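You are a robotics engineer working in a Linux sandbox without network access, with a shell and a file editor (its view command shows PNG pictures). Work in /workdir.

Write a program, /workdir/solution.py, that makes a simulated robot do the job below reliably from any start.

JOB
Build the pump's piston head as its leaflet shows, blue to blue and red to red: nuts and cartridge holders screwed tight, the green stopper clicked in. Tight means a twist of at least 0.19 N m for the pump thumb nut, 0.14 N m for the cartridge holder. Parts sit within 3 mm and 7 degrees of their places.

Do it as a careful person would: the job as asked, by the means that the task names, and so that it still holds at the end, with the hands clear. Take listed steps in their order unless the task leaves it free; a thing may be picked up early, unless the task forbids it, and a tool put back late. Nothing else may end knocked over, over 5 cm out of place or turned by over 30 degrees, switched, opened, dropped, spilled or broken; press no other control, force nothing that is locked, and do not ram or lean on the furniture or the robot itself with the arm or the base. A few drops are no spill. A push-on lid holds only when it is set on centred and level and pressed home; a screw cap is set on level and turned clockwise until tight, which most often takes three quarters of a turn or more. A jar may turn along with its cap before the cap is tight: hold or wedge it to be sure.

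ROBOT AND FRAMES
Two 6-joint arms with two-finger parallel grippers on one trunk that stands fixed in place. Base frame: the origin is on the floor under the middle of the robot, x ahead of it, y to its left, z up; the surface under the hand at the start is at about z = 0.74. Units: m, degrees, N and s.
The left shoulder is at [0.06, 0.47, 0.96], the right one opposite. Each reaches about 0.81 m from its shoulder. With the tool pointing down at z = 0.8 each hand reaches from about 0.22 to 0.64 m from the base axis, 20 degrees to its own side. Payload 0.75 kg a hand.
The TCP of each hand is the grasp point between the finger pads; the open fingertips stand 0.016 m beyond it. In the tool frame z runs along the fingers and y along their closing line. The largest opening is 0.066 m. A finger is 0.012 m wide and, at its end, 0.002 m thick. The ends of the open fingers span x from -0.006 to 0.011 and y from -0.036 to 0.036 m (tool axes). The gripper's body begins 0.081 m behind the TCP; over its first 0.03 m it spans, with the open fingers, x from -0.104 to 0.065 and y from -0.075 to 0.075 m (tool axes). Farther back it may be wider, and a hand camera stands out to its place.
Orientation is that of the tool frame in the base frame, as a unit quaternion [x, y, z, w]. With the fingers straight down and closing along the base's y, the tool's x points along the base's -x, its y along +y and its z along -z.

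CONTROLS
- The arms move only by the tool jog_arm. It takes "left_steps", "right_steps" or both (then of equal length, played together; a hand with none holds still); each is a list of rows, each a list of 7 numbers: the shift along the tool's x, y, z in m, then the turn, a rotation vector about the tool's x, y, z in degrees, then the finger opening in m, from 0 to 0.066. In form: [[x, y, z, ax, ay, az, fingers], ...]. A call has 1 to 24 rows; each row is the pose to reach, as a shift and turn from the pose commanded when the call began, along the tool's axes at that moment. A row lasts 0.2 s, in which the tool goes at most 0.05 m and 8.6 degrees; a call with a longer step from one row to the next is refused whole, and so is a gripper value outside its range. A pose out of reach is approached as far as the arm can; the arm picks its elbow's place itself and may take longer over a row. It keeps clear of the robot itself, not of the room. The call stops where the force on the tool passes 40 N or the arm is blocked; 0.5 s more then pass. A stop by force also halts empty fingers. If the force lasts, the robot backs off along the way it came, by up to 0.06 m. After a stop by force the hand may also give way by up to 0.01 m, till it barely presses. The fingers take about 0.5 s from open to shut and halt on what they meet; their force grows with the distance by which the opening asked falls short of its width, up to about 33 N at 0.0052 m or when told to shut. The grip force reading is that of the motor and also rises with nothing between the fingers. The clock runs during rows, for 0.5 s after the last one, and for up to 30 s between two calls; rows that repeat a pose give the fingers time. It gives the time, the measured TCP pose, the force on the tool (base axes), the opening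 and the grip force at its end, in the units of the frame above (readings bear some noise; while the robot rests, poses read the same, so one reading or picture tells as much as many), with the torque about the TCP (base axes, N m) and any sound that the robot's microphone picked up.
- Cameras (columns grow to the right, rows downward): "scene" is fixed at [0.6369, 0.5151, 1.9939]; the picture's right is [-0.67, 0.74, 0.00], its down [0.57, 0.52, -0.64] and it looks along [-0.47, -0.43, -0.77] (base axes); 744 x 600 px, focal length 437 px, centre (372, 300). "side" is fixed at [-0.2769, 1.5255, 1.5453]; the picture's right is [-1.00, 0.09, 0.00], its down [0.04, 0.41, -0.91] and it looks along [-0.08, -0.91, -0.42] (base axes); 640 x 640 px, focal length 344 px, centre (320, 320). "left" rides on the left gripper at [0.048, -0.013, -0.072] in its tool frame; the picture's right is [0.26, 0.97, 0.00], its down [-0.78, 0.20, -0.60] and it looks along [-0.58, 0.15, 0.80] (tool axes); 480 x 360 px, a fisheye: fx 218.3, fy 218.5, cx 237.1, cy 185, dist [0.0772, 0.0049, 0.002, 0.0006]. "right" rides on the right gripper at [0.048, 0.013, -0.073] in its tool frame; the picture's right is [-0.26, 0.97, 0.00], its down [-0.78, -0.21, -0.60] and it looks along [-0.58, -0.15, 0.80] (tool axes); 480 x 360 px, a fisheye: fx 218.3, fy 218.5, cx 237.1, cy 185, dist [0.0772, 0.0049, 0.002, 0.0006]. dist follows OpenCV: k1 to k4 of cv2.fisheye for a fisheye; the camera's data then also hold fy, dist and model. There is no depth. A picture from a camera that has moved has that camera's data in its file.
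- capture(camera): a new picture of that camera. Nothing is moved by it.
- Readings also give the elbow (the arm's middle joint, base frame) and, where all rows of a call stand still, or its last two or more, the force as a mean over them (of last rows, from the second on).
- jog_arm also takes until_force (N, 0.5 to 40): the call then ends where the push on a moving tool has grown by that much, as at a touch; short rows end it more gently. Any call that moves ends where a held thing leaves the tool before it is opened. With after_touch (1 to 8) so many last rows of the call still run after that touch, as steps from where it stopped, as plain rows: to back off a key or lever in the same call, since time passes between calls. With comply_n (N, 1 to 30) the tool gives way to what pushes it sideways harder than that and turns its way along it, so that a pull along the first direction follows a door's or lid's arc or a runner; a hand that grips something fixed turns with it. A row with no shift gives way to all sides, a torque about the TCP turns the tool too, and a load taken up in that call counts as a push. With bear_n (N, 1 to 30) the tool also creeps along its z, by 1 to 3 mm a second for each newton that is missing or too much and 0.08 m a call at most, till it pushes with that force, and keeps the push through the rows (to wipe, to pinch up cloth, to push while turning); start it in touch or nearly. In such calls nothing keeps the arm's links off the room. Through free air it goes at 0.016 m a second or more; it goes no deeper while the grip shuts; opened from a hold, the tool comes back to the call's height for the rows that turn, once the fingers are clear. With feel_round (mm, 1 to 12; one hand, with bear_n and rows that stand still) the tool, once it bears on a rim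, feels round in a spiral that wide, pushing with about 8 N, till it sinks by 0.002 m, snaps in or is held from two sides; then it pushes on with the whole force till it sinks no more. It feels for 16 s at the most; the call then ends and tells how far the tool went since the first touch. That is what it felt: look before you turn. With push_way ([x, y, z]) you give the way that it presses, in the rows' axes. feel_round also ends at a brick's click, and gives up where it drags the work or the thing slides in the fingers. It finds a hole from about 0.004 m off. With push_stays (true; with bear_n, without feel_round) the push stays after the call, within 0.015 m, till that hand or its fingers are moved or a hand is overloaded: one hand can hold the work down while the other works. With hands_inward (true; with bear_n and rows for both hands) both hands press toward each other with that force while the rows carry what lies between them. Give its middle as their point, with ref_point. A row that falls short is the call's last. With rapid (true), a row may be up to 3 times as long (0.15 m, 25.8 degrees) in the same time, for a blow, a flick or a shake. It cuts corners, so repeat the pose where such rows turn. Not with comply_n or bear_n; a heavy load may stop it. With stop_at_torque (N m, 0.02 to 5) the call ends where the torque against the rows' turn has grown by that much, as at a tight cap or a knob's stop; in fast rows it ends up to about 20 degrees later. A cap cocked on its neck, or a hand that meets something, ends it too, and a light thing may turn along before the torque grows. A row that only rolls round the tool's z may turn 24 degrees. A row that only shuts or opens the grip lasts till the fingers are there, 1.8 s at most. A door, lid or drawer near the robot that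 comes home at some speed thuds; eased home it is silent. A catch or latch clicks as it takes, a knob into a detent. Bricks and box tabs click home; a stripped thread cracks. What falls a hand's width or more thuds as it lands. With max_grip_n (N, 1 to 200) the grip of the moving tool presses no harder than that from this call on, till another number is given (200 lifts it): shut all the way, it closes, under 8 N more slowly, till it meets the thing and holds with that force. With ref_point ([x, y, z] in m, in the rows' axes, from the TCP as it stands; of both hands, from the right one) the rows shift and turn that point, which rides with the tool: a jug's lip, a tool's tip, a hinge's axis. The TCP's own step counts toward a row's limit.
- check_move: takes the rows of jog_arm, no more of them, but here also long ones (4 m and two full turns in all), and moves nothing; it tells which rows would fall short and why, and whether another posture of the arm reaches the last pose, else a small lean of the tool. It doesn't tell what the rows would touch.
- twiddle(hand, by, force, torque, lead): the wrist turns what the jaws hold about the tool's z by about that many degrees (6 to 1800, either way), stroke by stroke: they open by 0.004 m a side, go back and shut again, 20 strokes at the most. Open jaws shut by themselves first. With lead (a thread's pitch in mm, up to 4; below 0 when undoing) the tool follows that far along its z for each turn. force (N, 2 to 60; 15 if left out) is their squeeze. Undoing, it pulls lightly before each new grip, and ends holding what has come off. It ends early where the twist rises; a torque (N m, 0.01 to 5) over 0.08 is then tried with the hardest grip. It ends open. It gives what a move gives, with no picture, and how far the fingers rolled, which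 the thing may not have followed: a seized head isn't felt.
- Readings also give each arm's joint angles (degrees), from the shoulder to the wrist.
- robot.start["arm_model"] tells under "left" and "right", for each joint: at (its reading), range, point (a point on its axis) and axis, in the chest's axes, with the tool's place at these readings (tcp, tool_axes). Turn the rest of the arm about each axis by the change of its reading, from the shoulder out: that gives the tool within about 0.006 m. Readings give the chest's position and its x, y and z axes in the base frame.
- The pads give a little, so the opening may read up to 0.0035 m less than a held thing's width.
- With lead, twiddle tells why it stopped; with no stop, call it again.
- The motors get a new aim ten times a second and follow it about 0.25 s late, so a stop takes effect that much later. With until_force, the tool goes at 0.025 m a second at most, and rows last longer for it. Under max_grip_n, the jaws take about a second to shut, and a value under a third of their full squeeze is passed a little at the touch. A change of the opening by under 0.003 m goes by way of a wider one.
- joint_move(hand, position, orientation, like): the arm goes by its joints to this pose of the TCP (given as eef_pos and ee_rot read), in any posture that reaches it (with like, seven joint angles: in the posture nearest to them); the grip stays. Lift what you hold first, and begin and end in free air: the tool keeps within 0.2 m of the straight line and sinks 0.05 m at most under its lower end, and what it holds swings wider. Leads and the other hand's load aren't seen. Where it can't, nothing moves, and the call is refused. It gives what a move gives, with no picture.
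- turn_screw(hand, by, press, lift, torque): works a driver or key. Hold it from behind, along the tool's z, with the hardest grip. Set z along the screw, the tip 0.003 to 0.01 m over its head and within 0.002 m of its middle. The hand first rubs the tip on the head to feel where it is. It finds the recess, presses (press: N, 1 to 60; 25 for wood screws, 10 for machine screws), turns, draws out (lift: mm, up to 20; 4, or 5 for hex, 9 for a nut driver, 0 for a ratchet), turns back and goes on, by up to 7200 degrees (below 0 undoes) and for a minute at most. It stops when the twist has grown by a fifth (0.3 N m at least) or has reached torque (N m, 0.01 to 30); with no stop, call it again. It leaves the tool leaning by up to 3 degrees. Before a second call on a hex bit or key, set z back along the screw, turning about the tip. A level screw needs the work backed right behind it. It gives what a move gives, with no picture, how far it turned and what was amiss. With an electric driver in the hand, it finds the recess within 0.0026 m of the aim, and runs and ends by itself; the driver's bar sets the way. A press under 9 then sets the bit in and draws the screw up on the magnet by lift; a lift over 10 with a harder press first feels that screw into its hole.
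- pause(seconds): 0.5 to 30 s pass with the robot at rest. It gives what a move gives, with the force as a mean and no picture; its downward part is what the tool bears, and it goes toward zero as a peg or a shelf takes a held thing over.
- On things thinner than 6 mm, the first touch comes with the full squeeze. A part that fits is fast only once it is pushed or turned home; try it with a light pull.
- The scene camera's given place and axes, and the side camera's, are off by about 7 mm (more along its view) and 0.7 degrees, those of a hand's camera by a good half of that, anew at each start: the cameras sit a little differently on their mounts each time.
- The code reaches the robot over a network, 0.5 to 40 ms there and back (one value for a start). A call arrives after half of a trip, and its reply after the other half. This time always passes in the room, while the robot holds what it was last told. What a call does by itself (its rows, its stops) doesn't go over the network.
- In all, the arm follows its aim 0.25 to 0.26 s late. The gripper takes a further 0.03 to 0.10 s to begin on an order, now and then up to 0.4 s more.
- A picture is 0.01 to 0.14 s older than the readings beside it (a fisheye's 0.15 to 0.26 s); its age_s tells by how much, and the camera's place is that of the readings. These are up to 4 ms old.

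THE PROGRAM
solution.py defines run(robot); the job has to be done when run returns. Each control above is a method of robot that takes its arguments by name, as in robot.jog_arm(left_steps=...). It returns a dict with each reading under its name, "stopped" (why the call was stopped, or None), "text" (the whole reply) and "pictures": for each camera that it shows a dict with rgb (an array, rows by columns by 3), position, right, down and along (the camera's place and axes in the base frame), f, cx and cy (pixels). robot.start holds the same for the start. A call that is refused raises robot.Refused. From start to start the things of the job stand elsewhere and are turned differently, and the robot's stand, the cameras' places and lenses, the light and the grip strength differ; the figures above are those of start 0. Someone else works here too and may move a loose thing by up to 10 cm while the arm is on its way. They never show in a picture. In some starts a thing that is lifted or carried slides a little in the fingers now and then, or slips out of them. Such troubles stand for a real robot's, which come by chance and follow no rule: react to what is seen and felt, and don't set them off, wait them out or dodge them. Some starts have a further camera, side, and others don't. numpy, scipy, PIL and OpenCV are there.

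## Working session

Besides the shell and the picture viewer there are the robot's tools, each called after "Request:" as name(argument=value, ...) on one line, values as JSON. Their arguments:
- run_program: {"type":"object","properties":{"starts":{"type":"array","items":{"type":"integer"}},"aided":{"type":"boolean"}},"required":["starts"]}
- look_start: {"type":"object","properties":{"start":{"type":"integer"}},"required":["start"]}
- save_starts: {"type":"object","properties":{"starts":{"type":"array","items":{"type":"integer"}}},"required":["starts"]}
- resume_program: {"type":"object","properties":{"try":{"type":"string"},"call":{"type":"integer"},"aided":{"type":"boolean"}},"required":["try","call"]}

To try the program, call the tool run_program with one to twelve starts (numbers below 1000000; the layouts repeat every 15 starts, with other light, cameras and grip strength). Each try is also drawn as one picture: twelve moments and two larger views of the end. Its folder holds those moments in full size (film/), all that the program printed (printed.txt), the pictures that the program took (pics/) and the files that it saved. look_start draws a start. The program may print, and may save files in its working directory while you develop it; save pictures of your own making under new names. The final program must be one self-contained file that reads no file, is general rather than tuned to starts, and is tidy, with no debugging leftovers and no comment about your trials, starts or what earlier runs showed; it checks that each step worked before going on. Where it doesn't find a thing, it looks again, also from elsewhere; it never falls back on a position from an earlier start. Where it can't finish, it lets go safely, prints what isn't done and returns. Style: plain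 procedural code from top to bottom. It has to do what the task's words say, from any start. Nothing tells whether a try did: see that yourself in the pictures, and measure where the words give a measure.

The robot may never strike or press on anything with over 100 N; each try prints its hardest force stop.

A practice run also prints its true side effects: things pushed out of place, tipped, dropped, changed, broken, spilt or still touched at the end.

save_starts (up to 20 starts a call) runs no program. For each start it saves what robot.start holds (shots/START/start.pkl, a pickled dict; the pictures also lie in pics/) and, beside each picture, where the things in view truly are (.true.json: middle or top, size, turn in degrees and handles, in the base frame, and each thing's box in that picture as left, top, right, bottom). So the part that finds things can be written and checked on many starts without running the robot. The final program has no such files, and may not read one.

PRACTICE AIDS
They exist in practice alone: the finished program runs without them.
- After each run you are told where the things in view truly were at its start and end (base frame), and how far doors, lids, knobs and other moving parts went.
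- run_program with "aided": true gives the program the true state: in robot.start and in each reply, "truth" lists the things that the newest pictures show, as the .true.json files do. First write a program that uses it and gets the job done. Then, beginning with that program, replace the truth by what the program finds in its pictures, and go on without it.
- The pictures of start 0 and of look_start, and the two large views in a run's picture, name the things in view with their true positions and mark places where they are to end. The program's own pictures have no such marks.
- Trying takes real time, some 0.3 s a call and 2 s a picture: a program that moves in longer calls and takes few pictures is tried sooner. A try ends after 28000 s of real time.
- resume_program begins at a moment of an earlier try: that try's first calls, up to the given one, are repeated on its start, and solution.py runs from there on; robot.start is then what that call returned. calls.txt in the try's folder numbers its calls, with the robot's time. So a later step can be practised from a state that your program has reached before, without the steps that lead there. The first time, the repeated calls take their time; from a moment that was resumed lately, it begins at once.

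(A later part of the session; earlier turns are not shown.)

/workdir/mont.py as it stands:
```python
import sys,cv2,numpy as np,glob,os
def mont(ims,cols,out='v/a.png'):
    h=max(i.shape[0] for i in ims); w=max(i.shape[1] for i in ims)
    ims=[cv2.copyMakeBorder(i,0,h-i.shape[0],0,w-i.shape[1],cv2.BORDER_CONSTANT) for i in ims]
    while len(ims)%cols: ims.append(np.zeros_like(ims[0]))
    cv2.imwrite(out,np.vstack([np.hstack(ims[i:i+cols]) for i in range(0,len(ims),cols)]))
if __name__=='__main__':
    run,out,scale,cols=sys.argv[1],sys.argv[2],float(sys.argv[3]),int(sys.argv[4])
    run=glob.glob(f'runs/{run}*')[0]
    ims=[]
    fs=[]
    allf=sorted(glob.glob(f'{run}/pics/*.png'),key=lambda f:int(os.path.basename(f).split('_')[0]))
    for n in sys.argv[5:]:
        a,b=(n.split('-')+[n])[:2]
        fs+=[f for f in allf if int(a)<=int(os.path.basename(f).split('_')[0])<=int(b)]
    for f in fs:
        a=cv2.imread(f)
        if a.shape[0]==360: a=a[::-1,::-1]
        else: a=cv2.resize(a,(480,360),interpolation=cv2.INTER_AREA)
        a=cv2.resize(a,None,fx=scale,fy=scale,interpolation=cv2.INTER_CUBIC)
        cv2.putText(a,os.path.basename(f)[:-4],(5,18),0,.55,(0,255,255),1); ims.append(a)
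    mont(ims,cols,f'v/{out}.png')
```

```bash
cd /workdir && cat src/45_looking.py src/50_finding.py
```

```text
# ---------------------------------------------------------------- looking

# One finger in the tool's frame, in millimetres, with y counted from its pad: sharp edges and two hulls.
FINGER_EDGES = np.array([[(6.65, 0.08, 15.76), (-1.41, 0, 15.58)], [(-1.41, 0, 15.58), (-22.96, 5.94, -44.49)],
                         [(7.98, 1.83, 16.96), (15.18, 16.98, -18.49)], [(2.11, 1.89, -2.36), (-15.93, 6.86, -52.57)],
                         [(2.11, 1.89, -2.36), (10.35, 6.14, -43.96)]])
FINGER_HULLS = [np.array([(7, 0, 16), (-2, 0, 16), (8.5, 2.5, 16), (-2, 2.5, 16), (18.5, 5.5, -38), (18.5, 26, -38),
                          (-25, 6, -48), (-25, 26, -40)]),
                np.array([(x, y, z) for y in (6, 26.5) for x, z in
                          ((18, -37), (25.5, -45), (27, -51), (24, -57), (19, -82), (-20, -82), (-26, -50))])]


def drawn_mount(hand):
    """The camera's pose in the tool's frame by the drawing."""
    side = SIDE[hand]
    axes = np.array([(0.256 * side, 0.9666, 0), (-0.7754, 0.2053 * side, -0.5972), (-0.5772, 0.153 * side, 0.8021)])
    return pose((0.0483, -0.0122 * side, -0.0729), Rotation.from_matrix(axes.T).as_matrix())


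def fit_mount(arm, pictures):
    """Finds how the camera sits on the hand from pictures of its wide open fingers."""
    lines = [(edge + (0, WIDEST / 2 / MM, 0)) * (1, side, 1) for edge in FINGER_EDGES for side in (-1, 1)]
    fingers = SimpleNamespace(T=np.eye(4), shape=shape(lines=lines))
    arm.mount = drawn_mount(arm.hand)
    views = [develop(picture, arm.mount) for picture in pictures]
    for reach in (28, 8, 3, 3):
        for view in views:
            view.C = arm.mount
        sets = [(view, *visible_edges(view, [fingers], [], 5)[:2]) for view in views]
        step = register(sets, arm.mount[:3, 3], step_between(drawn_mount(arm.hand), arm.mount), spread(3, 0.3), reach)[0]
        arm.mount = moved(arm.mount, -step)


def hand_view(arm, picture):
    """A view of a hand's picture with the fingers masked, placed where the arm is taken to be."""
    view = develop(picture, arm.mount)
    fingers = np.zeros(view.clear.shape, np.uint8)
    for hull, side in itertools.product(FINGER_HULLS, (-1, 1)):
        corners = (hull * MM + (0, arm.opening / 2, 0)) * (1, side, 1)
        points = np.vstack([(corners[:, None] * share + corners * (1 - share)).reshape(-1, 3) for share in (0.25, 0.5)])
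        cv2.fillConvexPoly(fingers, cv2.convexHull(project(view, points).round().astype(np.int32)), 1)
    view.clear *= 1 - cv2.dilate(fingers, np.ones((5, 5), np.uint8))
    error, doubt = pose_error(arm, arm.q)
    tool = moved(chain(arm, arm.q)[0], error)
    view.arm, view.q, view.C = arm, arm.q, tool @ arm.mount
    view.spread = spread_at(doubt + spread(0.35, 0.15), view.C[:3, 3] - tool[:3, 3])
    return view


def locate(view):
    """Fits a view to the tray and the parts fitted so far. A good fit becomes a fix for its arm."""
    arm, prior, doubt = view.arm, view.C, view.spread
    reaches = (40, 16, 8, 3)[np.searchsorted((-2.5, -1.2), -np.sqrt(doubt[3:, 3:].trace()) / DEG):]
    landmarks = [cell.tray] + [part for part in cell.parts if part.fitted and part.kind.long]
    fit_camera(view, landmarks, without(cell.parts, *landmarks), 2 * doubt, reaches)
    view.located = view.match > 0.45 and view.support > 25
    if not view.located:
        view.C, view.spread = prior, doubt
        return
    tool = view.C @ inverse(arm.mount)
    arm.fixes.append(SimpleNamespace(q=view.q, terms=error_terms(arm, view.q),
                                     error=step_between(chain(arm, view.q)[0], tool),
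                                     spread=spread_at(view.spread, tool[:3, 3] - view.C[:3, 3]) + spread(0.15, 0.08)))


def balance(view):
    """Sets view.tint (hue, saturation and value, with the table's grey as white) and view.dots (dark spots)."""
    places = plan_grid((-0.24, -0.5), (0.11, 0.5), 0.01)
    pixels = project(view, floor_points(places))
    expected = np.where(on_tray(places)[..., None], TRAY_COLOUR, 1)
    ratios = (sample(view.image, pixels) / expected)[sample(view.clear, pixels) > 0.99]
    white = np.median(ratios, axis=0) if len(ratios) else view.image.mean((0, 1))
    view.tint = cv2.cvtColor((view.image / white).astype(np.float32), cv2.COLOR_RGB2HSV)
    filled = cv2.morphologyEx(view.tint[..., 2], cv2.MORPH_CLOSE, cv2.getStructuringElement(cv2.MORPH_ELLIPSE, (13, 13)))
    view.dots = cv2.dilate(1 - view.tint[..., 2] / (filled + 0.01), np.ones((3, 3)))


def look(arm):
    """Takes a picture with a hand's camera and locates it."""
    view = hand_view(arm, cell.robot.capture(camera=arm.hand)["pictures"][arm.hand])
    if arm.load:
        arm.load.T = tool_pose(arm) @ arm.hold
    locate(view)
    balance(view)
    return view

# ---------------------------------------------------------------- finding things

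def find_tray(views):
    """The tray's pose, roughly, from where the views show green on the table; None if they show too little."""
    pitch = 5 * MM
    places = plan_grid((0.1, -0.7), (0.95, 0.7), pitch)
    points = np.dstack([places, np.full(places.shape[:2], TRAY_FLOOR)])
    green, seen = 0, 0.5
    for view in views:
        pixels = project(view, points)
        colours, clear = sample(view.image, pixels), sample(view.clear, pixels)
        table = colours[(clear > 0.99) & (places[..., 0] > 0.28) & (np.abs(places[..., 1]) < 0.55)]
        r, g, b = np.moveaxis(colours / np.percentile(table, 80, axis=0), -1, 0)
        green, seen = green + clear * (((g > 1.14 * r) & (g > 0.97 * b)) - 0.3), seen + clear
    best, found = 0.15, None
    for yaw in np.arange(-30, 31) * DEG:
        local = plan_grid((-0.4, -0.4), (0.401, 0.401), pitch) @ rot_z(yaw)[:2, :2]
        inside = ((local > TRAY_LOW) & (local < TRAY_HIGH)).all(-1)
        score = cv2.filter2D(green / seen, -1, inside / inside.sum(), borderType=cv2.BORDER_CONSTANT)
        if score.max() > best:
            best, found = score.max(), pose(points.reshape(-1, 3)[score.argmax()], rot_z(yaw))
    return found


def find_leaflet(views):
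    """Fits the leaflet, which leans back behind the tray."""
    views = nearest_views(views, carried(cell.tray.T, (0.18, 0, 0.05)), 8)
    guesses = [cell.tray.T @ pose((0.16, y, -2 * MM), rot_y(28 * DEG)) for y in np.linspace(-0.2, 0.2, 9)]
    return max((fit_body(views, LEAFLET, guess, spread((20, 25, 1), (0.1, 1, 4)), [cell.tray], (24, 8, 3))
                for guess in guesses), key=lambda body: body.match)


def nearest_views(views, point, count=6):
    showing = [view for view in views if sample(view.clear, project(view, point)[None, None])[0, 0] > 0.99]
    return sorted(showing, key=lambda view: length(view.C[:3, 3] - point))[:count]


def coloured(view, colour):
    """1 where a view shows this colour, else 0."""
    (hue, saturation, value), (hues, saturations, values) = np.moveaxis(view.tint, -1, 0), colour
    return view.clear * (((hue - hues[0]) % 360 <= hues[1] - hues[0]) & (value >= values[0]) & (value < values[1])
                         & (saturation >= saturations[0]) & (saturation < saturations[1]))


def colour_share(views, points, colour, blockers=()):
    """The share of these points' images that have the colour."""
    hits, seen = 0.0, 0.5
    for view in views:
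        pixels = project(view, points)[None]
        free = ~hidden(view.C[:3, 3], points, blockers)
        hits, seen = hits + sample(coloured(view, colour), pixels)[0] @ free, seen + sample(view.clear, pixels)[0] @ free
    return hits / seen


def inner_points(kind):
    """Points inside a part, which show its colour from all sides."""
    return np.array([(0.6 * kind.radius * np.cos(a), 0.6 * max(kind.radius, kind.long / 2) * np.sin(a), z)
                     for a in np.arange(8) * np.pi / 4 for z in kind.face * np.array([0.8, 1])])


def likely_places(views, kind, places, lying):
    """A map of how much each place looks like this kind of part, and the part's likely heading there."""
    points = floor_points(places, kind.radius if lying else kind.face)
    colour, dots, total = 0, 0, 1e-3
    for view in views:
        pixels, ray = project(view, points), view.C[:3, 3] - points
        weight = sample(view.clear, pixels) * (0.2 * ray[..., 2] / (ray ** 2).sum(-1)) ** 3
        colour, total = colour + weight * sample(coloured(view, kind.colour), pixels), total + weight
        dots = dots + weight * sample(view.dots, pixels)
    pitch = places[1, 0, 0] - places[0, 0, 0]
    half = np.array([kind.radius, (kind.height if lying else kind.long) / 2])
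    size = (int(length(half) / pitch) + 7) * pitch
    yaws = np.arange(0, 180, 5 if kind.long else 15 if lying else 180) * DEG
    scores = []
    for yaw in yaws:
        local = plan_grid((-size, -size), (size + pitch / 2, size + pitch / 2), pitch) @ rot_z(yaw)[:2, :2]
        beyond = (np.abs(local) - half).max(-1) if half[1] else length(local) - kind.radius
        face, around = beyond < -MM, (beyond > 3 * MM) & (beyond < 9 * MM)
        contrast = 1 - cv2.filter2D(colour / total, -1, around / around.sum())
        if len(kind.holes) and not lying:
            holes = sum(length(local - (0, y)) < 2.1 * MM for y in kind.holes)
            contrast = 0.3 * contrast + np.clip(
                3 * cv2.filter2D(dots / total, -1, holes / holes.sum() - 1.5 * face / face.sum()), 0, 0.7)
        scores.append(contrast * cv2.filter2D(colour / total, -1, face / face.sum()))
    return np.max(scores, 0), yaws[np.argmax(scores, 0)]


def resting_poses(kind, place, yaw, lying):
    """The ways in which a part may rest at a place, each with its spread."""
    level = pose(floor_points(place), cell.tray.T[:3, :3] @ rot_z(yaw))
    if lying:
        return [(level @ pose(kind.radius * UP, rot_x(side * np.pi / 2)) @ pose(-kind.height / 2 * UP),
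                 spread((5, 5, 1.5), (3, 3, 8))) for side in (-1, 1)]
    if kind.long:
        return [(level @ pose(axes=rot_z(turn)), spread((3, 3, 1), (0.7, 0.7, 3))) for turn in (0, np.pi)]
    poses = [(level, spread((2.5, 2.5, 0.3), 0.2))]
    beyond = np.r_[place - TRAY_HIGH, TRAY_LOW - place]
    if abs(beyond.max()) < kind.radius + 5 * MM and kind.height < 2 * kind.radius:
        outward = rot_z(beyond.argmax() * np.pi / 2)
        poses += [(level @ pose((kind.height / 2 + 3 * MM) * UP, outward @ rot_y(lean * DEG)) @ pose(-kind.height / 2 * UP),
                   spread(2.5, 8)) for lean in (-12, 18, 38)]
    return poses


def fit_part(views, name, prior, covariance, blockers, reaches=(8, 3, 3)):
    """A part fitted to views. Its quality tells how well edges and colour agree with them."""
    kind = KINDS[name]
    part = fit_body(views, kind.shape, prior, covariance, blockers, reaches)
    part.name, part.kind, part.fitted = name, kind, False
    part.quality = part.match * colour_share(views, carried(part.T, inner_points(kind)), kind.colour, blockers)
    return part


def dot_share(views, T):
    """How well the pump head's blue and red dots show where they would with the head at T."""
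    return np.mean([colour_share(views, carried(T, np.array([(-18.5, y, 33.5)]) * MM), colour)
                    for y, colour in ((25, BLUE), (-25, RED))])


def detect(views, name, lying=False):
    """The places where the views may show a part of this kind that is not yet known, best first."""
    kind, pitch = KINDS[name], 2 * MM
    places = plan_grid((-0.26, -0.58), (0.3, 0.58), pitch)
    score, yaws = likely_places(views, kind, places, lying)
    known = [cell.leaflet, cell.tray] + cell.parts
    level = 8 * MM if kind.radius > 8 * MM else 12 * MM
    taken = gaps(np.dstack([floor_points(places, level), np.zeros(score.shape)]), known) < (kind.radius > 8 * MM) * 5 * MM
    behind = within(cell.leaflet.T, floor_points(places))
    score[taken | ((behind[..., 0] > 0) & (np.abs(behind[..., 1]) < 0.21))] = 0
    candidates = [(place, 0, 0.6) for place in PISTON_STANDS if name == "piston" and not lying]
    while len(candidates) < 5 and score.max() > 0.12:
        best = np.unravel_index(score.argmax(), score.shape)
        candidates.append((places[best], yaws[best], score[best]))
        score[length(places - places[best]) < max(2 * kind.radius, lying * kind.height / 2)] = 0
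    found = []
    for place, yaw, likeness in candidates:
        near = nearest_views(views, floor_points(place, kind.face))
        fits = [fit_part(near, name, *each, known) for each in resting_poses(kind, place, yaw, lying)]
        part = max(fits, key=lambda fit: fit.quality * (1.15 if tilt(fit.T) < DEG else 1)
                   + (dot_share(near, fit.T) if name == "pump head" else 0))
        part.score = part.quality * np.sqrt(likeness)
        found.append(part)
    return sorted(found, key=lambda part: -part.score)


def take_stock(views, lying):
    """Lists the loose parts that the views show, large and plain ones first. Gives the names of those missing."""
    cell.parts, missing = [part for part in cell.parts if part.fitted], []
    for name in sorted(KINDS, key=lambda name: (not KINDS[name].long, KINDS[name].colour[1][0] == 0, -KINDS[name].height)):
        kind = KINDS[name]
        found = detect(views, name) + (detect(views, name, lying=True) if lying and not kind.long else [])
        wanted = len(kind.seats) - sum(part.name == name for part in cell.parts)
        for part in sorted(found, key=lambda part: -part.score):
            middle = np.r_[carried(part.T, kind.height / 2 * UP), 0]
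            if wanted and part.score > (0.4 if kind.long else 0.3) and gaps(middle, cell.parts) > 4 * MM:
                cell.parts.append(part)
                wanted -= 1
        missing += [name] * wanted
    return missing
```

```bash
cd /workdir && cat src/60_planning.py src/70_survey.py
```

```text
# ---------------------------------------------------------------- planning

# The middle of the fingertips' edge, where a part is pinched, in the tool's frame.
TIP = np.array([2.6, 0, 15]) * MM
REGRIP_COST = 6


def hand_balls(opening):
    """Balls (x, y, z, radius) that fill the gripper, in the tool's frame."""
    balls = [(53, -12, -86, 15), (53, 12, -86, 15), (-85, 0, -110, 30), (-50, 0, -108, 28)]
    balls += [(0, 0, z, 42) for z in (-135, -170, -205)]
    balls += [(x, y, -98, 19) for x in (-15, 15) for y in (-60, -40, -20, 0, 20, 40, 60)]
    levels = (-82, -51, -38, 16)
    for z in (14.8, 12.5, 9.5, 6, 1.5, -4, -11, -19, -28, -38, -50, -62, -74):
        back, front = np.interp(z, levels, (-20, -26, -22, -2)), np.interp(z, levels, (19, 27, 19, 7.5))
        inner, outer = np.interp(z, levels, (6, 6, 5.5, 0)), np.interp(z, levels, (26.5, 26.5, 26, 2))
        half = (outer - inner) / 2
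        balls += [(x, side * (opening / 2 / MM + inner + half), z, 1.1 * half)
                  for x in np.linspace(back + half, front - half, 4) for side in (-1, 1)]
    return np.array(balls) * MM


def part_balls(kind):
    """Balls that cover a part, in its own frame."""
    radius = min(kind.radius, 0.02)
    ends = max(kind.long / 2 - radius, 0)
    return np.array([(x, y, z, 1.2 * radius) for x in {radius - kind.radius, kind.radius - radius}
                     for y in np.unique(np.linspace(-ends, ends, 7))
                     for z in np.linspace(0, kind.height, 3 + int(kind.height / radius))[1:-1]])


def placed_balls(poses, balls):
    """Balls of a frame, for each of its poses."""
    centres = balls[:, :3] @ np.swapaxes(poses[..., :3, :3], -1, -2) + poses[..., None, :3, 3]
    return np.concatenate([centres, np.broadcast_to(balls[:, 3:], (*centres.shape[:-1], 1))], -1)


def gaps(balls, bodies, far=0.03):
    """Each ball's distance from the nearest body, up to far."""
    flat = balls.reshape(-1, 4)
    gap = np.full(len(flat), far)
    for body in bodies:
        boxes, cones = body.shape.boxes, body.shape.cones
        radii = cones[:, 4:].max(1)
        centres = np.vstack([boxes[:, :3], np.c_[cones[:, :2], cones[:, 2:4].mean(1)]])
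        halves = np.vstack([boxes[:, 3:], np.c_[radii, radii, (cones[:, 3] - cones[:, 2]) / 2]])
        local = within(body.T, flat[:, :3])
        near = np.flatnonzero(((local + flat[:, 3:] + far > (centres - halves).min(0))
                               & (local - flat[:, 3:] - far < (centres + halves).max(0))).all(1))
        for index, (centre, half) in enumerate(zip(centres, halves)):
            offset = np.abs(local[near] - centre)
            beyond = offset - half if index < len(boxes) else np.c_[length(offset[:, :2]), offset[:, 2]] - half[1:]
            distance = length(np.maximum(beyond, 0)) + np.minimum(beyond.max(1), 0)
            gap[near] = np.minimum(gap[near], distance - flat[near, 3])
    return gap.reshape(balls.shape[:-1])


def obstacles(*ignored):
    return [TRUNK, cell.table, cell.tray, cell.leaflet] + without(cell.parts, *ignored)


def hand_axes(azimuth, lean):
    """Tool axes with the fingers pointing down, leaning towards azimuth and closing level."""
    return rot_z(azimuth) @ rot_y(np.pi - lean)


def joint_line(arm, start, end):
    """Postures from start to end, close enough for a row each."""
    poses = [chain(arm, start + share * (end - start))[0] for share in np.linspace(0, 1, 7)]
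    steps = np.array([step_between(a, b) for a, b in zip(poses, poses[1:])])
    count = 1 + int(6 * max(length(steps[:, :3]).max() / 0.04, length(steps[:, 3:]).max() / (7.5 * DEG)))
    return [start + (end - start) * (i + 1) / count for i in range(count)]


def raised(arm, q, rise):
    """The posture with the tool higher by rise, drawn in where the arm would not reach."""
    T = shifted(chain(arm, q)[0], rise * UP)
    wrist = T[:3, 3] - HAND * T[:3, 2] - arm.shoulder
    excess = max(length(wrist[:2]) - np.sqrt(max(0.59 ** 2 - wrist[2] ** 2, 0.04)), 0)
    return np.clip(posture(arm, shifted(T, -excess * unit(wrist * (1, 1, 0)))), JOINT_LOW, JOINT_HIGH)


def route_gaps(arm, route):
    """The room round the hand and its load at and between the postures of a route."""
    balls = hand_balls(max(arm.opening, arm.asked))
    if arm.load:
        balls = np.vstack([balls, placed_balls(arm.hold, part_balls(arm.load.kind))])
    fine = [a + share * (b - a) for a, b in zip(route, route[1:]) for share in (0, 1 / 3, 2 / 3)] + route[-1:]
    poses = np.array([chain(arm, q)[0] for q in fine])
    return gaps(placed_balls(poses, balls), obstacles(arm.load)).min(1)


def travel(arm, goal):
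    """Takes the hand to a true pose by the lowest route that keeps clear of everything."""
    start, end = arm.q, motor_angles(arm, goal)
    levels = [chain(arm, q)[0][2, 3] for q in (start, end)]
    best, least = None, np.inf
    for top in (0, max(levels), *(max(levels) + np.array([0.03, 0.06, 0.1, 0.14, 0.19]))):
        corners = [start] + [raised(arm, q, top - z) for q, z in zip((start, end), levels) if top > z + 0.005] + [end]
        route = [start] + [q for a, b in zip(corners, corners[1:]) for q in joint_line(arm, a, b)]
        room = route_gaps(arm, route)
        steps = np.arange(len(room)) * 1.5 * MM
        wanted = np.minimum(np.minimum(room[0] + steps, room[-1] + steps[::-1]) - 3 * MM, 0.022)
        lack = (wanted - room).max()
        if lack < least - MM:
            best, least = route, lack
        if lack <= 0:
            break
    if least > 0.02 or leeway(end) < -4 * DEG:
        raise Trouble(f"the {arm.hand} arm has no free way")
    follow(arm, best[1:-1] + [0.7 * best[-1] + 0.3 * best[-2], best[-1]])
    arm.parked = False
    if not arm.aim_known:
        restate(arm, end)


def park(arm):
    """Takes a hand up and out to its own side."""
    side = SIDE[arm.hand]
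    if not arm.parked:
        travel(arm, pose((0.36, 0.52 * side, 0.98), hand_axes(10 * DEG * side, 10 * DEG)))
        arm.parked = True


def grip_pose(azimuth, lean, height, cant=0.0):
    """The tool in a part's frame when it pinches the part's axis at this height, one finger lower by cant."""
    axes = hand_axes(azimuth, lean) @ rot_x(cant)
    return pose(height * UP - axes @ TIP, axes)


def grip_table(kind):
    """All grips on a kind of part, by height, lean and azimuth."""
    leans = (np.arange(-45, 66, 5) if kind.long else np.arange(-60, 91, 5)) * DEG
    azimuths, cants = ((-90, 90), range(-15, 16, 5)) if kind.long else (range(-180, 180, 10), [0])
    return np.array([[[grip_pose(azimuth * DEG, lean, height, cant * DEG) for azimuth in azimuths for cant in cants]
                      for lean in leans] for height, _ in kind.grips])


def stance_costs(arm, tools, opening, rise, bodies, lenient=False):
    """How awkward each tool pose is; infinite where it, or the pose higher by rise, can't be taken."""
    costs = np.full(tools.shape[:-2], np.inf)
    q = posture(arm, tools)
    if leeway(q).max() < -5 * DEG:
        return costs
    error = pose_error(arm, q.reshape(-1, 6)[np.argmin(np.abs(q[..., 3]) + np.abs(q[..., 5]) - 5 * leeway(q))])[0]
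    read = tools.copy()
    read[..., :3, :3], read[..., :3, 3] = turn_matrix(-error[3:]) @ tools[..., :3, :3], tools[..., :3, 3] - error[:3]
    q = posture(arm, read)
    spare = np.minimum(leeway(q), leeway(posture(arm, pose(rise * UP) @ read)))
    usable = spare > -4 * DEG * lenient
    balls = hand_balls(opening)
    room = gaps(placed_balls(tools[usable], balls), bodies) / (1 + length(balls[:, :3] - TIP) / 0.07)
    crowding = np.exp(-np.maximum(room, -2 * MM) / (1.3 * MM)).sum(1)
    costs[usable] = (np.where(room.min(1, initial=1) > -1.5 * MM * lenient, crowding, np.inf)
                     + 2 * np.exp(-spare[usable] / (4 * DEG)) + 0.3 * q[usable, 3] ** 2 + 0.15 * q[usable, 5] ** 2)
    return costs


def grip_costs(arm, part, T, rise, slack):
    """The cost of each grip in the table, with the part at T and the jaws wider than it by slack."""
    table = part.kind.table
    leaning = 2 * (1 + table[..., 2, 2]) + 3 * np.maximum(table[..., 2, 0], 0) + 20 * np.abs(table[..., 2, 1])
    return leaning + np.array([stance_costs(arm, T @ grips, min(width + slack, WIDEST), rise, obstacles(part))
                               for grips, (_, width) in zip(table, part.kind.grips)])


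def resting_places(part):
    """Poses on the tray's floor where a part can be put down with room around it."""
    kind = part.kind
    turns = [rot_z(yaw * DEG) for yaw in range(0, 360, 30)]
    attitudes = [pose(axes=turn) for turn in (turns if kind.long else turns[:1])]
    if tilt(part.T) > 60 * DEG:
        attitudes += [pose(kind.radius * UP, turn @ rot_x(np.pi / 2)) @ pose(-kind.height / 2 * UP) for turn in turns]
    places = []
    for attitude, y in itertools.product(attitudes, (-0.26, -0.13, 0, 0.13)):
        spots = floor_points(plan_grid((-0.18, y), (0.06, y + 0.13), 0.012)).reshape(-1, 3)
        poses = np.array([shifted(attitude, spot) for spot in spots])
        balls = placed_balls(poses, part_balls(kind))
        local = within(cell.tray.T, balls[..., :3])[..., :2]
        rim = np.minimum(local - TRAY_LOW, TRAY_HIGH - local).min(-1) - balls[..., 3] - 5 * MM
        fixtures = SimpleNamespace(T=cell.tray.T, shape=FIXTURES)
        room = np.minimum(gaps(balls, [fixtures] + without(cell.parts, part), 0.06), 2 * rim).min(1)
        if room.max() > 6 * MM:
            places.append(poses[room.argmax()])
    return places


def carrying_costs(part, poses, rise, slack):
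    """Costs by pose, arm and grip. A round part may be turned at will, so only its best azimuth counts."""
    costs = np.array([[grip_costs(arm, part, T, rise, slack) for arm in cell.arms.values()] for T in poses])
    return costs if part.kind.long else costs.min(-1, keepdims=True)


def plan_carry(part, seats):
    """The arm and grip for the next carry of a part: to one of the seats, or to a resting place on its way.

    A resting place lets the other arm take over, or the same arm with a better grip.
    """
    taking = np.array([grip_costs(arm, part, part.T, 0.035, 0.014) for arm in cell.arms.values()])
    targets, leaving = list(seats), carrying_costs(part, seats, part.kind.entry - part.kind.release + 0.02, 0.008)
    rests = resting_places(part) if (taking + leaving).min() > taking.min() + leaving.min() + REGRIP_COST else []
    if rests:
        resting = carrying_costs(part, rests, 0.035, 0.014)
        onward = leaving
        for _ in range(3):
            remaining = (resting + onward.min(0)).min((1, 2, 3, 4), keepdims=True)
            onward = np.concatenate([leaving, resting + REGRIP_COST + remaining])
        targets, leaving = targets + rests, onward
    total = taking + leaving
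    target, arm, *grip = np.unravel_index(total.argmin(), total.shape)
    return SimpleNamespace(cost=total.min(), part=part, arm=cell.arms[HANDS[arm]], grip=part.kind.table[tuple(grip)],
                           width=part.kind.grips[grip[0], 1], target=targets[target], direct=target < len(seats))


def best_heading(arm, target, rise):
    """The target pose, turned about the held part's axis as suits the arm best."""
    part = arm.load
    turns = [0] if part.kind.long else np.arange(0, 360, 5) * DEG
    targets = np.array([target @ pose(axes=rot_z(turn)) for turn in turns])
    costs = stance_costs(arm, targets @ inverse(arm.hold), arm.opening + 0.008, rise, obstacles(part), lenient=True)
    if np.isinf(costs.min()):
        raise Trouble(f"the {part.name} sits awkwardly in the fingers")
    return targets[costs.argmin()]


def plan_strokes(part, seat):
    """The arm, lean and range of azimuths with which a part is best turned on its seat."""
    height, width = part.kind.grips[0]
    leans, azimuths = np.arange(0, 56, 5) * DEG, np.arange(-170, 171, 10) * DEG
    tools = np.array([[shifted(grip_pose(azimuth, lean, height), seat[:3, 3]) for azimuth in azimuths] for lean in leans])
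    plans = []
    for arm in cell.arms.values():
        for lean, costs in zip(leans, stance_costs(arm, tools, width + 0.013, 0.01, obstacles(part))):
            ends = np.flatnonzero(np.diff(np.r_[False, costs < 3, False])).reshape(-1, 2)
            plans += [SimpleNamespace(arm=arm, lean=lean, azimuths=azimuths[first:last][::-1],
                                      merit=min(azimuths[last - 1] - azimuths[first], np.pi) - lean)
                      for first, last in ends if last > first + 3]
    if not plans:
        raise Trouble(f"no hand can turn the {part.name}")
    return max(plans, key=lambda plan: plan.merit)

# ---------------------------------------------------------------- surveying

# The spots on its own side of the tray at which each hand looks.
SPOTS = np.array([(-0.1, 0.2), (-0.1, 0.05), (-0.22, 0.05), (-0.22, 0.22), (-0.22, 0.38), (-0.08, 0.38),
                  (0.05, 0.38), (0.05, 0.22), (0.05, 0.06)])


def viewpoint(arm, spot, height):
    """A free tool pose, as steep as can be and at least this high over a spot, that points at it, or None."""
    for rise, lean in itertools.product((0, 0.03, 0.06), np.arange(-5, 61, 5) * DEG):
        axes = hand_axes(heading(spot - arm.shoulder), lean)
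        T = pose(spot - axes[:, 2] * (height + rise) / np.cos(lean), axes)
        if leeway(motor_angles(arm, T)) > 4 * DEG and gaps(placed_balls(T, hand_balls(WIDEST)), obstacles()).min() > 0.025:
            return T
    return None


def tour(spots, height):
    """Has each hand in turn look at the spots on its side. Gives the views."""
    views = []
    for arm in cell.arms.values():
        park(cell.arms[OTHER[arm.hand]])
        arm.asked = WIDEST
        for spot in floor_points(spots * (1, SIDE[arm.hand])):
            goal = viewpoint(arm, spot, height + 0.04 * (not arm.fixes))
            if goal is not None:
                travel(arm, goal)
                views.append(look(arm))
    return views


def meet_tray():
    """Finds the cameras' mounts and, roughly, the tray. Until it is fitted, the leaflet counts as a wall behind it."""
    pictures = {hand: [cell.robot.start["pictures"][hand]] for hand in HANDS}
    views = [hand_view(arm, pictures[hand][0]) for hand, arm in cell.arms.items()]
    for x, y in ((0.36, 0.26), (0.42, 0.18), (0.32, 0.4)):
        for hand, arm in cell.arms.items():
            restate(arm, posture(arm, pose((x, y * SIDE[hand], 1.02), hand_axes(-15 * DEG * SIDE[hand], 0))))
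            pictures[hand].append(cell.robot.capture(camera=hand)["pictures"][hand])
            fit_mount(arm, pictures[hand])
            views.append(hand_view(arm, pictures[hand][-1]))
        T = find_tray(views)
        if T is not None:
            cell.tray.T = cell.table.T = T
            cell.leaflet = SimpleNamespace(T=T @ pose((0.12, 0, 0), rot_y(28 * DEG)),
                                           shape=shape(filling=[(0, 20, -400, 400, 0, 300)]))
            return
    raise Trouble("the kit's tray is not to be seen")


def recentre(views):
    """Moves the tray, with all that was located on it, to where the readings of both arms put it on average."""
    fixes = [(fix, chain(arm, fix.q)[0]) for arm in cell.arms.values() for fix in arm.fixes]
    if not all(arm.fixes for arm in cell.arms.values()):
        raise Trouble("a hand's camera can't make out the tray")
    read = np.array([T[:3, 3] for _, T in fixes]) * (1, 1, 0)
    seen = read + np.array([fix.error[:3] for fix, _ in fixes]) * (1, 1, 0)
    a, b = seen - seen.mean(0), read - read.mean(0)
    correction = pose(read.mean(0), rot_z(np.arctan2(np.cross(a, b)[:, 2].sum(), (a * b).sum()))) @ pose(-seen.mean(0))
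    cell.tray.T = cell.table.T = correction @ cell.tray.T
    for fix, T in fixes:
        fix.error = step_between(T, correction @ moved(T, fix.error))
    for view in views:
        view.C = correction @ view.C


def survey(first=False):
    """Finds the leaflet and all loose parts, looking again from elsewhere while any is missing."""
    views = []
    for shift, height in (((0, 0), 0.18), ((0.06, 0.08), 0.14)):
        views += tour(SPOTS + shift, height)
        if first:
            recentre(views)
            leaflet = find_leaflet(views)
            if leaflet.match > 0.5:
                cell.leaflet = leaflet
        if not take_stock(views, lying=False) or not take_stock(views, lying=True):
            return
```

```bash
cd /workdir && cat src/80_handling.py src/90_job.py
```

```text
# ---------------------------------------------------------------- handling parts

# Sideways offsets with which a part feels for its guide.
FEELING = [np.zeros(3)] * 2 + [radius * MM * rot_z(2.4 * i)[:, 0] for i, radius in enumerate(np.linspace(0.8, 2.2, 8))]


def see_part(arm, part, covariance, reaches=(8, 3, 3)):
    """Looks at a part that is not held and fits it anew. Raises Trouble if it isn't there."""
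    view = look(arm)
    doubt = covariance + spread_at(view.spread, part.T[:3, 3] - view.C[:3, 3])
    seen = fit_part([view], part.name, part.T, doubt, [cell.tray] + without(cell.parts, part), reaches)
    if seen.quality < 0.22:
        raise Trouble(f"the {part.name} is not where it was expected")
    part.T = seen.T


def check_grip(arm):
    """Raises Trouble unless the fingers are shut on their part."""
    if not -5 * MM < arm.opening - arm.width < 2.5 * MM:
        raise Trouble(f"the {arm.hand} hand doesn't hold the {arm.load.name}")


def see_hold(arm):
    """Looks how the held part sits in the fingers. It counts as slid only if that fits the picture much better."""
    check_grip(arm)
    part, view = arm.load, look(arm)
    tool = view.C @ inverse(arm.mount)
    prior, fits = tool @ arm.hold, []
    for doubt, reaches, belief in ((arm.hold_spread, (4, 3, 3), 1), (spread((2.5, 0.7, 2.5), (1.5, 5, 1)), (10, 3, 3), 0.9),
                                   (spread((5, 0.7, 5), (2, 12, 1)), (20, 8, 3, 3), 0.8)):
        doubt = spread_at(respread(tool[:3, :3], doubt), prior[:3, 3] - carried(tool, TIP))
        fit = fit_part([view], part.name, prior, doubt, [cell.tray] + without(cell.parts, part), reaches)
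        fits.append((belief * np.sqrt(fit.quality * fit.match), fit))
    seen = max(fits, key=lambda each: each[0])[1]
    part.T, arm.hold, arm.hold_spread = seen.T, inverse(tool) @ seen.T, spread((0.5, 0.3, 0.5), (0.7, 1.2, 0.4))
    return step_between(prior, seen.T)


def reach_down(arm, goal):
    """Lowers the open fingers round a part."""
    glide(arm, shifted(goal, 6 * MM * UP), 0.012)
    settle(arm, pose(TIP), shifted(goal, 0.7 * MM * UP) @ pose(TIP), 0.8 * MM)


def take(plan):
    """Goes to a part, looks at it closely and grips it."""
    arm, part = plan.arm, plan.part
    park(cell.arms[OTHER[arm.hand]])
    arm.asked = min(plan.width + 0.024, WIDEST)
    travel(arm, shifted(part.T @ plan.grip, 0.035 * UP))
    level = tilt(part.T) < 3 * DEG
    see_part(arm, part, respread(part.T[:3, :3], spread((2.5, 2.5, 0.3 if level else 2),
                                                        (*[0.3 if level else 3] * 2, 2 if part.kind.long else 0.01))))
    arm.asked = min(plan.width + 0.014, WIDEST)
    reach_down(arm, part.T @ plan.grip)
    set_grip(arm, 0)
    arm.load, arm.width, arm.hold = part, plan.width, inverse(tool_pose(arm)) @ part.T
    arm.hold[1, 3] -= carried(arm.hold @ plan.grip, TIP)[1]
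    arm.hold_spread = spread((1.2, 0.7, 1), (1.5, 2, 1))
    check_grip(arm)


def lift(arm, height=0.035):
    follow(arm, joint_line(arm, arm.q, raised(arm, arm.q, height / 3))
           + joint_line(arm, raised(arm, arm.q, height / 3), raised(arm, arm.q, height)), free=False)


def held_height(arm, target):
    return (tool_pose(arm) @ arm.hold - target)[2, 3]


def line_up(arm, target, rise):
    """Brings the held part to just over a place that is higher than target by rise. Gives that place."""
    for _ in range(3):
        entry = shifted(best_heading(arm, target, rise + 0.02), rise * UP)
        travel(arm, shifted(entry, 0.02 * UP) @ inverse(arm.hold))
        if length(see_hold(arm)[3:]) < 4 * DEG:
            break
    glide(arm, shifted(entry, 8 * MM * UP) @ inverse(arm.hold), 0.006)
    see_hold(arm)
    settle(arm, arm.hold, shifted(entry, 3 * MM * UP), 0.5 * MM)
    return entry


def work_in(arm, entry, depth):
    """Lowers the held part along its guide with a light push, feeling round where it is held up.

    Gives how far below entry it got.
    """
    offsets, free = list(FEELING), False
    reached = -held_height(arm, entry)
    while offsets and reached < depth - 1.5 * MM:
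        if free and reached > 3.5 * MM:
            sink(arm, min(depth - reached + 3 * MM, 6 * MM + reached / 3))
        else:
            steer(arm, arm.hold, shifted(entry, offsets[0]), press=5 * MM)
        check_grip(arm)
        before, reached = reached, -held_height(arm, entry)
        free = reached > before + 1.2 * MM
        offsets = offsets[not free:]
    return reached


def let_go(arm):
    """Opens the fingers without any push left in the arm, and lifts them off."""
    relax(arm)
    set_grip(arm, arm.width + 0.009)
    if arm.load:
        arm.load.T, arm.load = tool_pose(arm) @ arm.hold, None
    lift(arm, 0.04)


def put_down(arm, place):
    """Sets the held part down on the tray."""
    part = arm.load
    place = line_up(arm, place, 0)
    for _ in range(3):
        steer(arm, arm.hold, place, press=2 * MM)
        if held_height(arm, place) < 0.8 * MM:
            break
    let_go(arm)
    part.T = place
    see_part(arm, part, spread((2.5, 2.5, 0.3), (0.3, 0.3, 3)))


def see_seated(arm, part, seat):
    """Looks how high a part that was let go on its guide stands over its seat."""
    view, kind = look(arm), part.kind
    top = max((part.T - seat)[2, 3], 0)
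    heights = np.unique(np.r_[np.arange(0, top + 4 * MM, 4 * MM), kind.release if kind.lead else 0])
    fits = [fit_part([view], part.name, shifted(seat, height * UP), spread((0.3, 0.3, 1.5), 0.4 if kind.long else 1),
                     [cell.tray] + without(cell.parts, part), (4, 3, 3)) for height in heights]
    seen = max(fits, key=lambda fit: fit.quality * fit.match)
    if seen.quality < 0.2:
        raise Trouble(f"the {part.name} is not on its guide")
    part.T, part.fitted = seen.T, True
    return (seen.T - seat)[2, 3]


def click_in(arm):
    """Presses the stopper harder and harder until it is heard to click."""
    for push in (5, 9, 14, 20):
        if any("snap" in sound or "click" in sound for sound in cell.sounds):
            return
        sink(arm, push * MM)
    raise Trouble("the stopper did not click")


def set_in(plan, seat):
    """Fits the held part. Where it finds no way in, it is lifted, looked at and lined up again."""
    arm, part, kind = plan.arm, plan.part, plan.part.kind
    depth = kind.entry - kind.release
    cell.sounds = []
    for _ in range(3):
        entry = line_up(arm, plan.target, depth)
        reached = work_in(arm, entry, depth)
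        if reached > max(depth - 6 * MM, 4 * MM):
            break
        lift(arm, max(reached, 0) + 0.02)
        see_hold(arm)
    else:
        raise Trouble(f"the {part.name} does not go in")
    if part.name == "stopper":
        click_in(arm)
    let_go(arm)
    return see_seated(arm, part, seat)


def stroke(plan, centre, height, width):
    """Opens the fingers, swings them back, shuts them and turns clockwise. Tells whether the twist stopped them."""
    arm = plan.arm
    azimuths = np.linspace(plan.azimuths[0], plan.azimuths[-1], 2 + len(plan.azimuths) // 2)
    arc = [shifted(grip_pose(azimuth, plan.lean, height), centre) for azimuth in azimuths]
    arm.way = np.zeros(6)
    rest = arm.q - joint_lag(arm, arm.q, arm.way)
    back = leading_aims(arm, arm.q, [motor_angles(arm, T) for T in arc[-2::-1]])
    send(arm, [rest] * 2 + back + back[-1:] * 2, [width + 0.012] * (len(back) + 3) + [width - 0.01], rapid=True)
    check_grip(arm)
    forth = leading_aims(arm, arm.q, [motor_angles(arm, shifted(T, -MM * UP)) for T in arc[1:]])
    try:
        send(arm, forth + forth[-1:], rapid=True, stop_at_torque=TIGHT)
    except Trouble:
        if "torque" not in str(cell.reply["stopped"]):
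            raise
        return True
    return False


TIGHT = 0.22


def screw_down(part, seat):
    """Turns a part that sits on its thread, stroke by stroke, until it is down on its seat and tight."""
    plan = plan_strokes(part, seat)
    arm, kind, (height, width) = plan.arm, part.kind, part.kind.grips[0]
    advance = kind.lead * (plan.azimuths[0] - plan.azimuths[-1]) / (2 * np.pi)
    park(cell.arms[OTHER[arm.hand]])
    middle = shifted(grip_pose(plan.azimuths.mean(), plan.lean, height), seat[:3, 3])
    tight = False
    for _ in range(5):
        arm.asked, arm.width = width + 0.016, width
        travel(arm, shifted(middle, 0.04 * UP))
        gap = see_seated(arm, part, seat)
        if tight and gap < 1.5 * MM:
            return
        reach_down(arm, shifted(middle, max(gap, 0) * UP))
        follow(arm, [motor_angles(arm, shifted(grip_pose(azimuth, plan.lean, height + max(gap, 0)), seat[:3, 3]))
                     for azimuth in plan.azimuths[len(plan.azimuths) // 2:]], free=False)
        arm.load, arm.hold = part, inverse(tool_pose(arm)) @ part.T
        for count in range(int((max(gap, 0) + 1.2 * MM) / advance)):
            tight = stroke(plan, seat[:3, 3], height + MM + max(gap - count * advance, 0), width)
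            if tight:
                break
        arm.load = None
        set_grip(arm, width + 0.012)
        if not arm.aim_known:
            guess_aim(arm)
        lift(arm, 0.03)
    raise Trouble(f"the {part.name} does not get tight")

# ---------------------------------------------------------------- the job

def wake(robot):
    """Sets up what is known before anything has been seen."""
    cell.robot, cell.parts, cell.sounds = robot, [], []
    cell.arms = {hand: SimpleNamespace(hand=hand, shoulder=np.array([0.06, 0.47 * SIDE[hand], 0.96]), fixes=[],
                                       lags=np.zeros((2, 6)), mount=drawn_mount(hand), asked=WIDEST, load=None,
                                       parked=False) for hand in HANDS}
    cell.tray, cell.table = SimpleNamespace(T=np.eye(4), shape=TRAY), SimpleNamespace(T=np.eye(4), shape=TABLE)
    for kind in KINDS.values():
        kind.table = grip_table(kind)
    take_readings(robot.start)


def free_hands():
    """Puts down whatever a hand still holds and takes both hands clear."""
    for arm in cell.arms.values():
        part = arm.load
        if part and not part.fitted and -5 * MM < arm.opening - arm.width < 2.5 * MM:
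            over_block = length(within(cell.tray.T, (tool_pose(arm) @ arm.hold)[:3, 3])[:2]) < 0.07
            lift(arm, 0.02 + over_block * part.kind.entry)
            for place in sorted(resting_places(part), key=lambda T: length(T[:3, 3] - arm.shoulder)):
                try:
                    best_heading(arm, place, 0.02)
                except Trouble:
                    continue
                put_down(arm, place)
                break
        elif not arm.parked:
            arm.load = None
            set_grip(arm, arm.opening + 0.01)
            lift(arm)
        park(arm)


def fetch_and_set(name, seat):
    """Takes a loose part of this kind a step nearer to its seat. Gives it once it sits on its guide."""
    kind = KINDS[name]
    seats = [seat, seat @ pose(axes=rot_z(np.pi))] if name == "wash housing" else [seat]
    plans = [plan_carry(part, [shifted(T, kind.release * UP) for T in seats])
             for part in cell.parts if part.name == name and not part.fitted]
    if not plans:
        raise Trouble(f"no loose {name} is to be seen")
    plan = min(plans, key=lambda each: each.cost)
    if np.isinf(plan.cost):
        raise Trouble(f"no hand can get the {name} to its place")
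    take(plan)
    lift(plan.arm)
    if not plan.direct:
        put_down(plan.arm, plan.target)
        return None
    set_in(plan, shifted(plan.target, -kind.release * UP))
    return plan.part


def fit(name, y):
    """Fits one part at this y on the block, starting afresh from a new survey after any trouble."""
    seat, part = cell.tray.T @ pose((0, y, KINDS[name].seat_z)), None
    trouble = None
    for _ in range(6):
        try:
            if trouble:
                free_hands()
                survey()
                trouble = None
            part = part or fetch_and_set(name, seat)
            if part and part.kind.lead:
                screw_down(part, seat)
            if part:
                return
        except (Trouble, cell.robot.Refused) as error:
            trouble = error
            print(f"Trying again, as {trouble}.")
    raise Trouble(trouble or f"the {name} does not get to its place")


def run(robot):
    steps = [(name, y) for name, kind in KINDS.items() for y in kind.seats]
    wake(robot)
    try:
        meet_tray()
        survey(first=True)
        while steps:
            fit(*steps[0])
            steps.pop(0)
        print("The piston head is built.")
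    except (Trouble, robot.Refused) as trouble:
        print(f"Gave up, as {trouble}. Not done: {', '.join(name for name, _ in steps)}.")
    free_hands()
```

```bash
cd /workdir && cat dev.py hooks.py build.py sn.py
```

```text
import pickle, time, json, traceback
np.set_printoptions(precision=2, suppress=True, linewidth=200)
LOG = []
def log(*a):
    s = '%6.1f ' % cell.reply['time_s'] + ' '.join(('%.2f' % x if isinstance(x, (float, np.floating)) else str(x)) for x in a)
    LOG.append(s); open('log.txt', 'a').write(s + '\n')
def mmdeg(s): return np.r_[s[:3] / MM, s[3:] / DEG]
def intray(T): return mmdeg(step_between(np.eye(4), inverse(cell.tray.T) @ T))
def ptray(T): return np.r_[within(cell.tray.T, T[:3, 3]) / MM, T[:2, 2] / DEG]
NV = [0]
def snap(v, name, bodies=None):
    im = cv2.resize(v.image.astype('u1')[..., ::-1].copy(), None, fx=2, fy=2, interpolation=cv2.INTER_CUBIC)
    bodies = [cell.tray] + cell.parts if bodies is None else bodies
    if bodies:
        for q in project(v, visible_edges(v, bodies, [], 2)[0]): im[int(round(q[1] * 2 + .5)), int(round(q[0] * 2 + .5))] = (255, 0, 255)
    NV[0] += 1
    cv2.imwrite('v%03d_%s.jpg' % (NV[0], name.replace(' ', '_')), im[::-1, ::-1], [cv2.IMWRITE_JPEG_QUALITY, 93])
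def err(arm): return mmdeg(pose_error(arm, arm.q)[0])
import re as _re
class Spy:
    def __init__(s, robot, n=0): s.r = robot; s.n = n; s.start = robot.start; s.Refused = robot.Refused; s.seen = set()
    def __getattr__(s, name):
        def f(**k):
            s.n += 1; r = getattr(s.r, name)(**k)
            for line in r['text'].split('\n'):
                key = _re.sub(r'[-\d.]+', '#', line)
                if name != 'capture' and not _re.match(r'(left_|right_|time_s|chest|left joints|right joints)', line) and (key not in s.seen or _re.search('short|sound|heard|stop|click|thud|slid|left the', line)):
                    s.seen.add(key); log('   TEXT', s.n, name, line[:400])
            return r
        return f
def save_state():
    d = dict(vars(cell)); d.pop('robot'); d.pop('reply'); pickle.dump(d, open('state_%d.pkl' % cell.robot.n, 'wb')); log('STATE', cell.robot.n)
def load_state(robot, run, n):
    vars(cell).update(pickle.load(open(f'/workdir/runs/{run}/state_{n}.pkl', 'rb'))); cell.robot = Spy(robot, n); take_readings(robot.start)
    for k in KINDS.values(): k.table = grip_table(k)
    for p in cell.parts: p.kind = KINDS[p.name]; p.shape = p.kind.shape
    cell.tray.shape = TRAY; cell.table.shape = TABLE
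# dev-only hooks
def wrap(name):
    def deco(f):
        old = globals()[name]; globals()[name] = lambda *a, **k: f(old, *a, **k)
    return deco
LAST = SimpleNamespace(view=None, fits=[])
def keep(tag, part):
    v = LAST.view; snap(v, tag + '_' + part.name.split()[-1])
    with open('views.pkl', 'ab') as f:
        pickle.dump(dict(tag=tag, nv=NV[0], n=v.n, hand=v.arm.hand, C=v.C, q=v.q, opening=v.arm.opening, mount=v.arm.mount, name=part.name, T=part.T, prior=LAST.prior, tray=cell.tray.T, spread=v.spread, C0=v.C0, spread0=v.spread0,
                         parts=[(p.name, p.T, p.fitted) for p in without(cell.parts, part)]), f)
    return 'v%d cam %.2f/%d' % (NV[0], v.match, v.support) + ' fits ' + ' '.join('%.2f/%.2f' % (f.match, f.quality) for f in LAST.fits)
@wrap('locate')
def _(old, v):
    v.C0, v.spread0 = v.C, v.spread; old(v)
    if not v.located: log('   unlocated', v.match, v.support)
@wrap('look')
def _(old, arm):
    v = LAST.view = old(arm); v.n = cell.robot.n; LAST.fits = []; return v
@wrap('fit_part')
def _(old, views, name, prior, *a):
    f = old(views, name, prior, *a)
    if not LAST.fits: LAST.prior = prior
    LAST.fits.append(f); return f
@wrap('take_stock')
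def _(old, views, lying):
    m = old(views, lying); log('STOCK missing', m, '; '.join('%s %.2f %s' % (p.name, p.score, ptray(p.T).round().astype(int)) for p in cell.parts if not p.fitted))
    pickle.dump(dict(tray=cell.tray.T, leaflet=cell.leaflet.T, views=[(v.n, v.arm.hand, v.C, v.q, v.arm.mount) for v in views], parts=[(p.name, p.T, p.fitted) for p in cell.parts]), open('stock_%d.pkl' % cell.robot.n, 'wb')); return m
@wrap('see_part')
def _(old, arm, part, *a):
    T = part.T
    try: return old(arm, part, *a)
    finally: log('  see', keep('see', part), 'moved', mmdeg(step_between(T, part.T)))
@wrap('see_hold')
def _(old, arm):
    s = old(arm); log('  hold', keep('hold', arm.load), 'moved', mmdeg(s), 'camjump', mmdeg(step_between(LAST.view.C0 @ inverse(arm.mount) @ arm.hold, arm.load.T))[:3], 'at', ptray(arm.load.T)); return s
@wrap('see_seated')
def _(old, arm, part, seat):
    try: return old(arm, part, seat)
    finally: log('  SEATED', part.name, keep('seat', part), mmdeg(step_between(seat, part.T)))
def st(arm, tag, frame=None, goal=None):
    r = cell.reply; T = tool_pose(arm); tq = np.array(r[arm.hand + '_ft_torque'])
    F = T @ (frame if frame is not None else arm.hold if arm.load else pose(TIP))
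    log('   ' + tag, ptray(F) if goal is None else mmdeg(step_between(goal, F)), 'F', np.array(r[arm.hand + '_contact_force']), 'w %.1f' % (arm.opening / MM))
@wrap('steer')
def _(old, arm, frame, goal, press=0.):
    old(arm, frame, goal, press); st(arm, 'press' if press else 'steer', frame, None if press else goal)
@wrap('sink')
def _(old, arm, depth, *a):
    old(arm, depth, *a); st(arm, 'sink %.0f' % (depth / MM))
@wrap('glide')
def _(old, arm, goal, *a):
    old(arm, goal, *a); st(arm, 'glide', pose(TIP), goal @ pose(TIP))
@wrap('take')
def _(old, plan):
    G = plan.part.T @ plan.grip
    log('TAKE', plan.part.name, plan.arm.hand, 'cost', plan.cost, 'direct', plan.direct, 'from', ptray(plan.part.T), 'lean %.0f' % (np.arctan2(-plan.grip[2, 0], -plan.grip[2, 2]) / DEG), 'q', (posture(plan.arm, G) / DEG).round(), 'to', ptray(plan.target)[:2].round())
    try: old(plan)
    finally: st(plan.arm, 'gripped %.0f N' % cell.reply[plan.arm.hand + '_grasp_force'], pose(TIP), plan.part.T @ plan.grip @ pose(TIP))
@wrap('work_in')
def _(old, arm, entry, depth):
    n = cell.robot.n; r = old(arm, entry, depth); log('  WORKED', arm.load.name, 'calls', cell.robot.n - n, 'reached', r / MM, 'of', depth / MM, 'q', (arm.q / DEG).round()); return r
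@wrap('plan_strokes')
def _(old, part, seat):
    p = old(part, seat); log('STROKES', p.arm.hand, p.lean / DEG, p.azimuths[[0, -1]] / DEG); return p
@wrap('stroke')
def _(old, plan, *a):
    r = old(plan, *a); arm = plan.arm; T = tool_pose(arm); tq = np.array(cell.reply[arm.hand + '_ft_torque'])
    log('   stroke', r, ptray(T @ pose(TIP))[:3], 'az %.0f' % (heading(-T[:3, 0]) / DEG), 'tq', tq, 'roll', tq @ T[:3, 2], 'lag', (arm.q - arm.aim) / DEG, 'w %.1f' % (arm.opening / MM)); return r
@wrap('fit')
def _(old, name, y):
    cell.step = (name, y); save_state(); log('FIT', name, y); return old(name, y)
@wrap('wake')
def _(old, robot): old(Spy(robot))
_print = print
def print(*a): log('PRINT', *a); _print(*a)
RESUME = None
@wrap('run')
def _(old, robot):
    global wake, meet_tray, survey, fit
    t0 = time.time()
    try:
        if RESUME:
            load_state(robot, *RESUME); s0, f0, step = survey, fit, cell.step; order = [(n, y) for n, k in KINDS.items() for y in k.seats]
            wake = lambda r: None; meet_tray = lambda: None; survey = lambda first=False: None if first else s0()
            fit = lambda n, y: f0(n, y) if order.index(step) <= order.index((n, y)) < order.index(step) + STEPS else None
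        old(robot)
    except Exception: log(traceback.format_exc()); _print('CRASH', traceback.format_exc()[-300:])
    log('END real', time.time() - t0, 'cpu', time.process_time())
STEPS = 99
import sys,glob
s='\n'.join(open(f).read().rstrip('\n')+'\n' for f in sorted(glob.glob('/workdir/src/*.py')))
for f in sys.argv[1:]: s+='\n\n'+open(f).read()
compile(s,'solution.py','exec'); open('/workdir/solution.py','w').write(s); print(len(s.splitlines()),'lines')
import sys,glob,cv2,os
from mont import mont
run=glob.glob(f'runs/{sys.argv[1]}')[0]; cols=int(sys.argv[2]); sc=float(sys.argv[3]); crop=sys.argv[4]=='c'
fs=sorted(glob.glob(run+'/v*.jpg')); ims=[]
for n in sys.argv[5:]:
    if n[0].isdigit():
        a,b=(n.split('-')+[n])[:2]; sel=[f for f in fs if int(a)<=int(os.path.basename(f)[1:4])<=int(b)]
    else: sel=[f for f in fs if n in os.path.basename(f)]
    for f in sel:
        a=cv2.imread(f)
        if crop: a=a[220:660,240:720]
        a=cv2.resize(a,None,fx=sc,fy=sc,interpolation=cv2.INTER_AREA if sc<1 else cv2.INTER_CUBIC); cv2.putText(a,os.path.basename(f)[1:-4],(4,16),0,.5,(0,255,255),1); ims.append(a)
mont(ims,cols)
```

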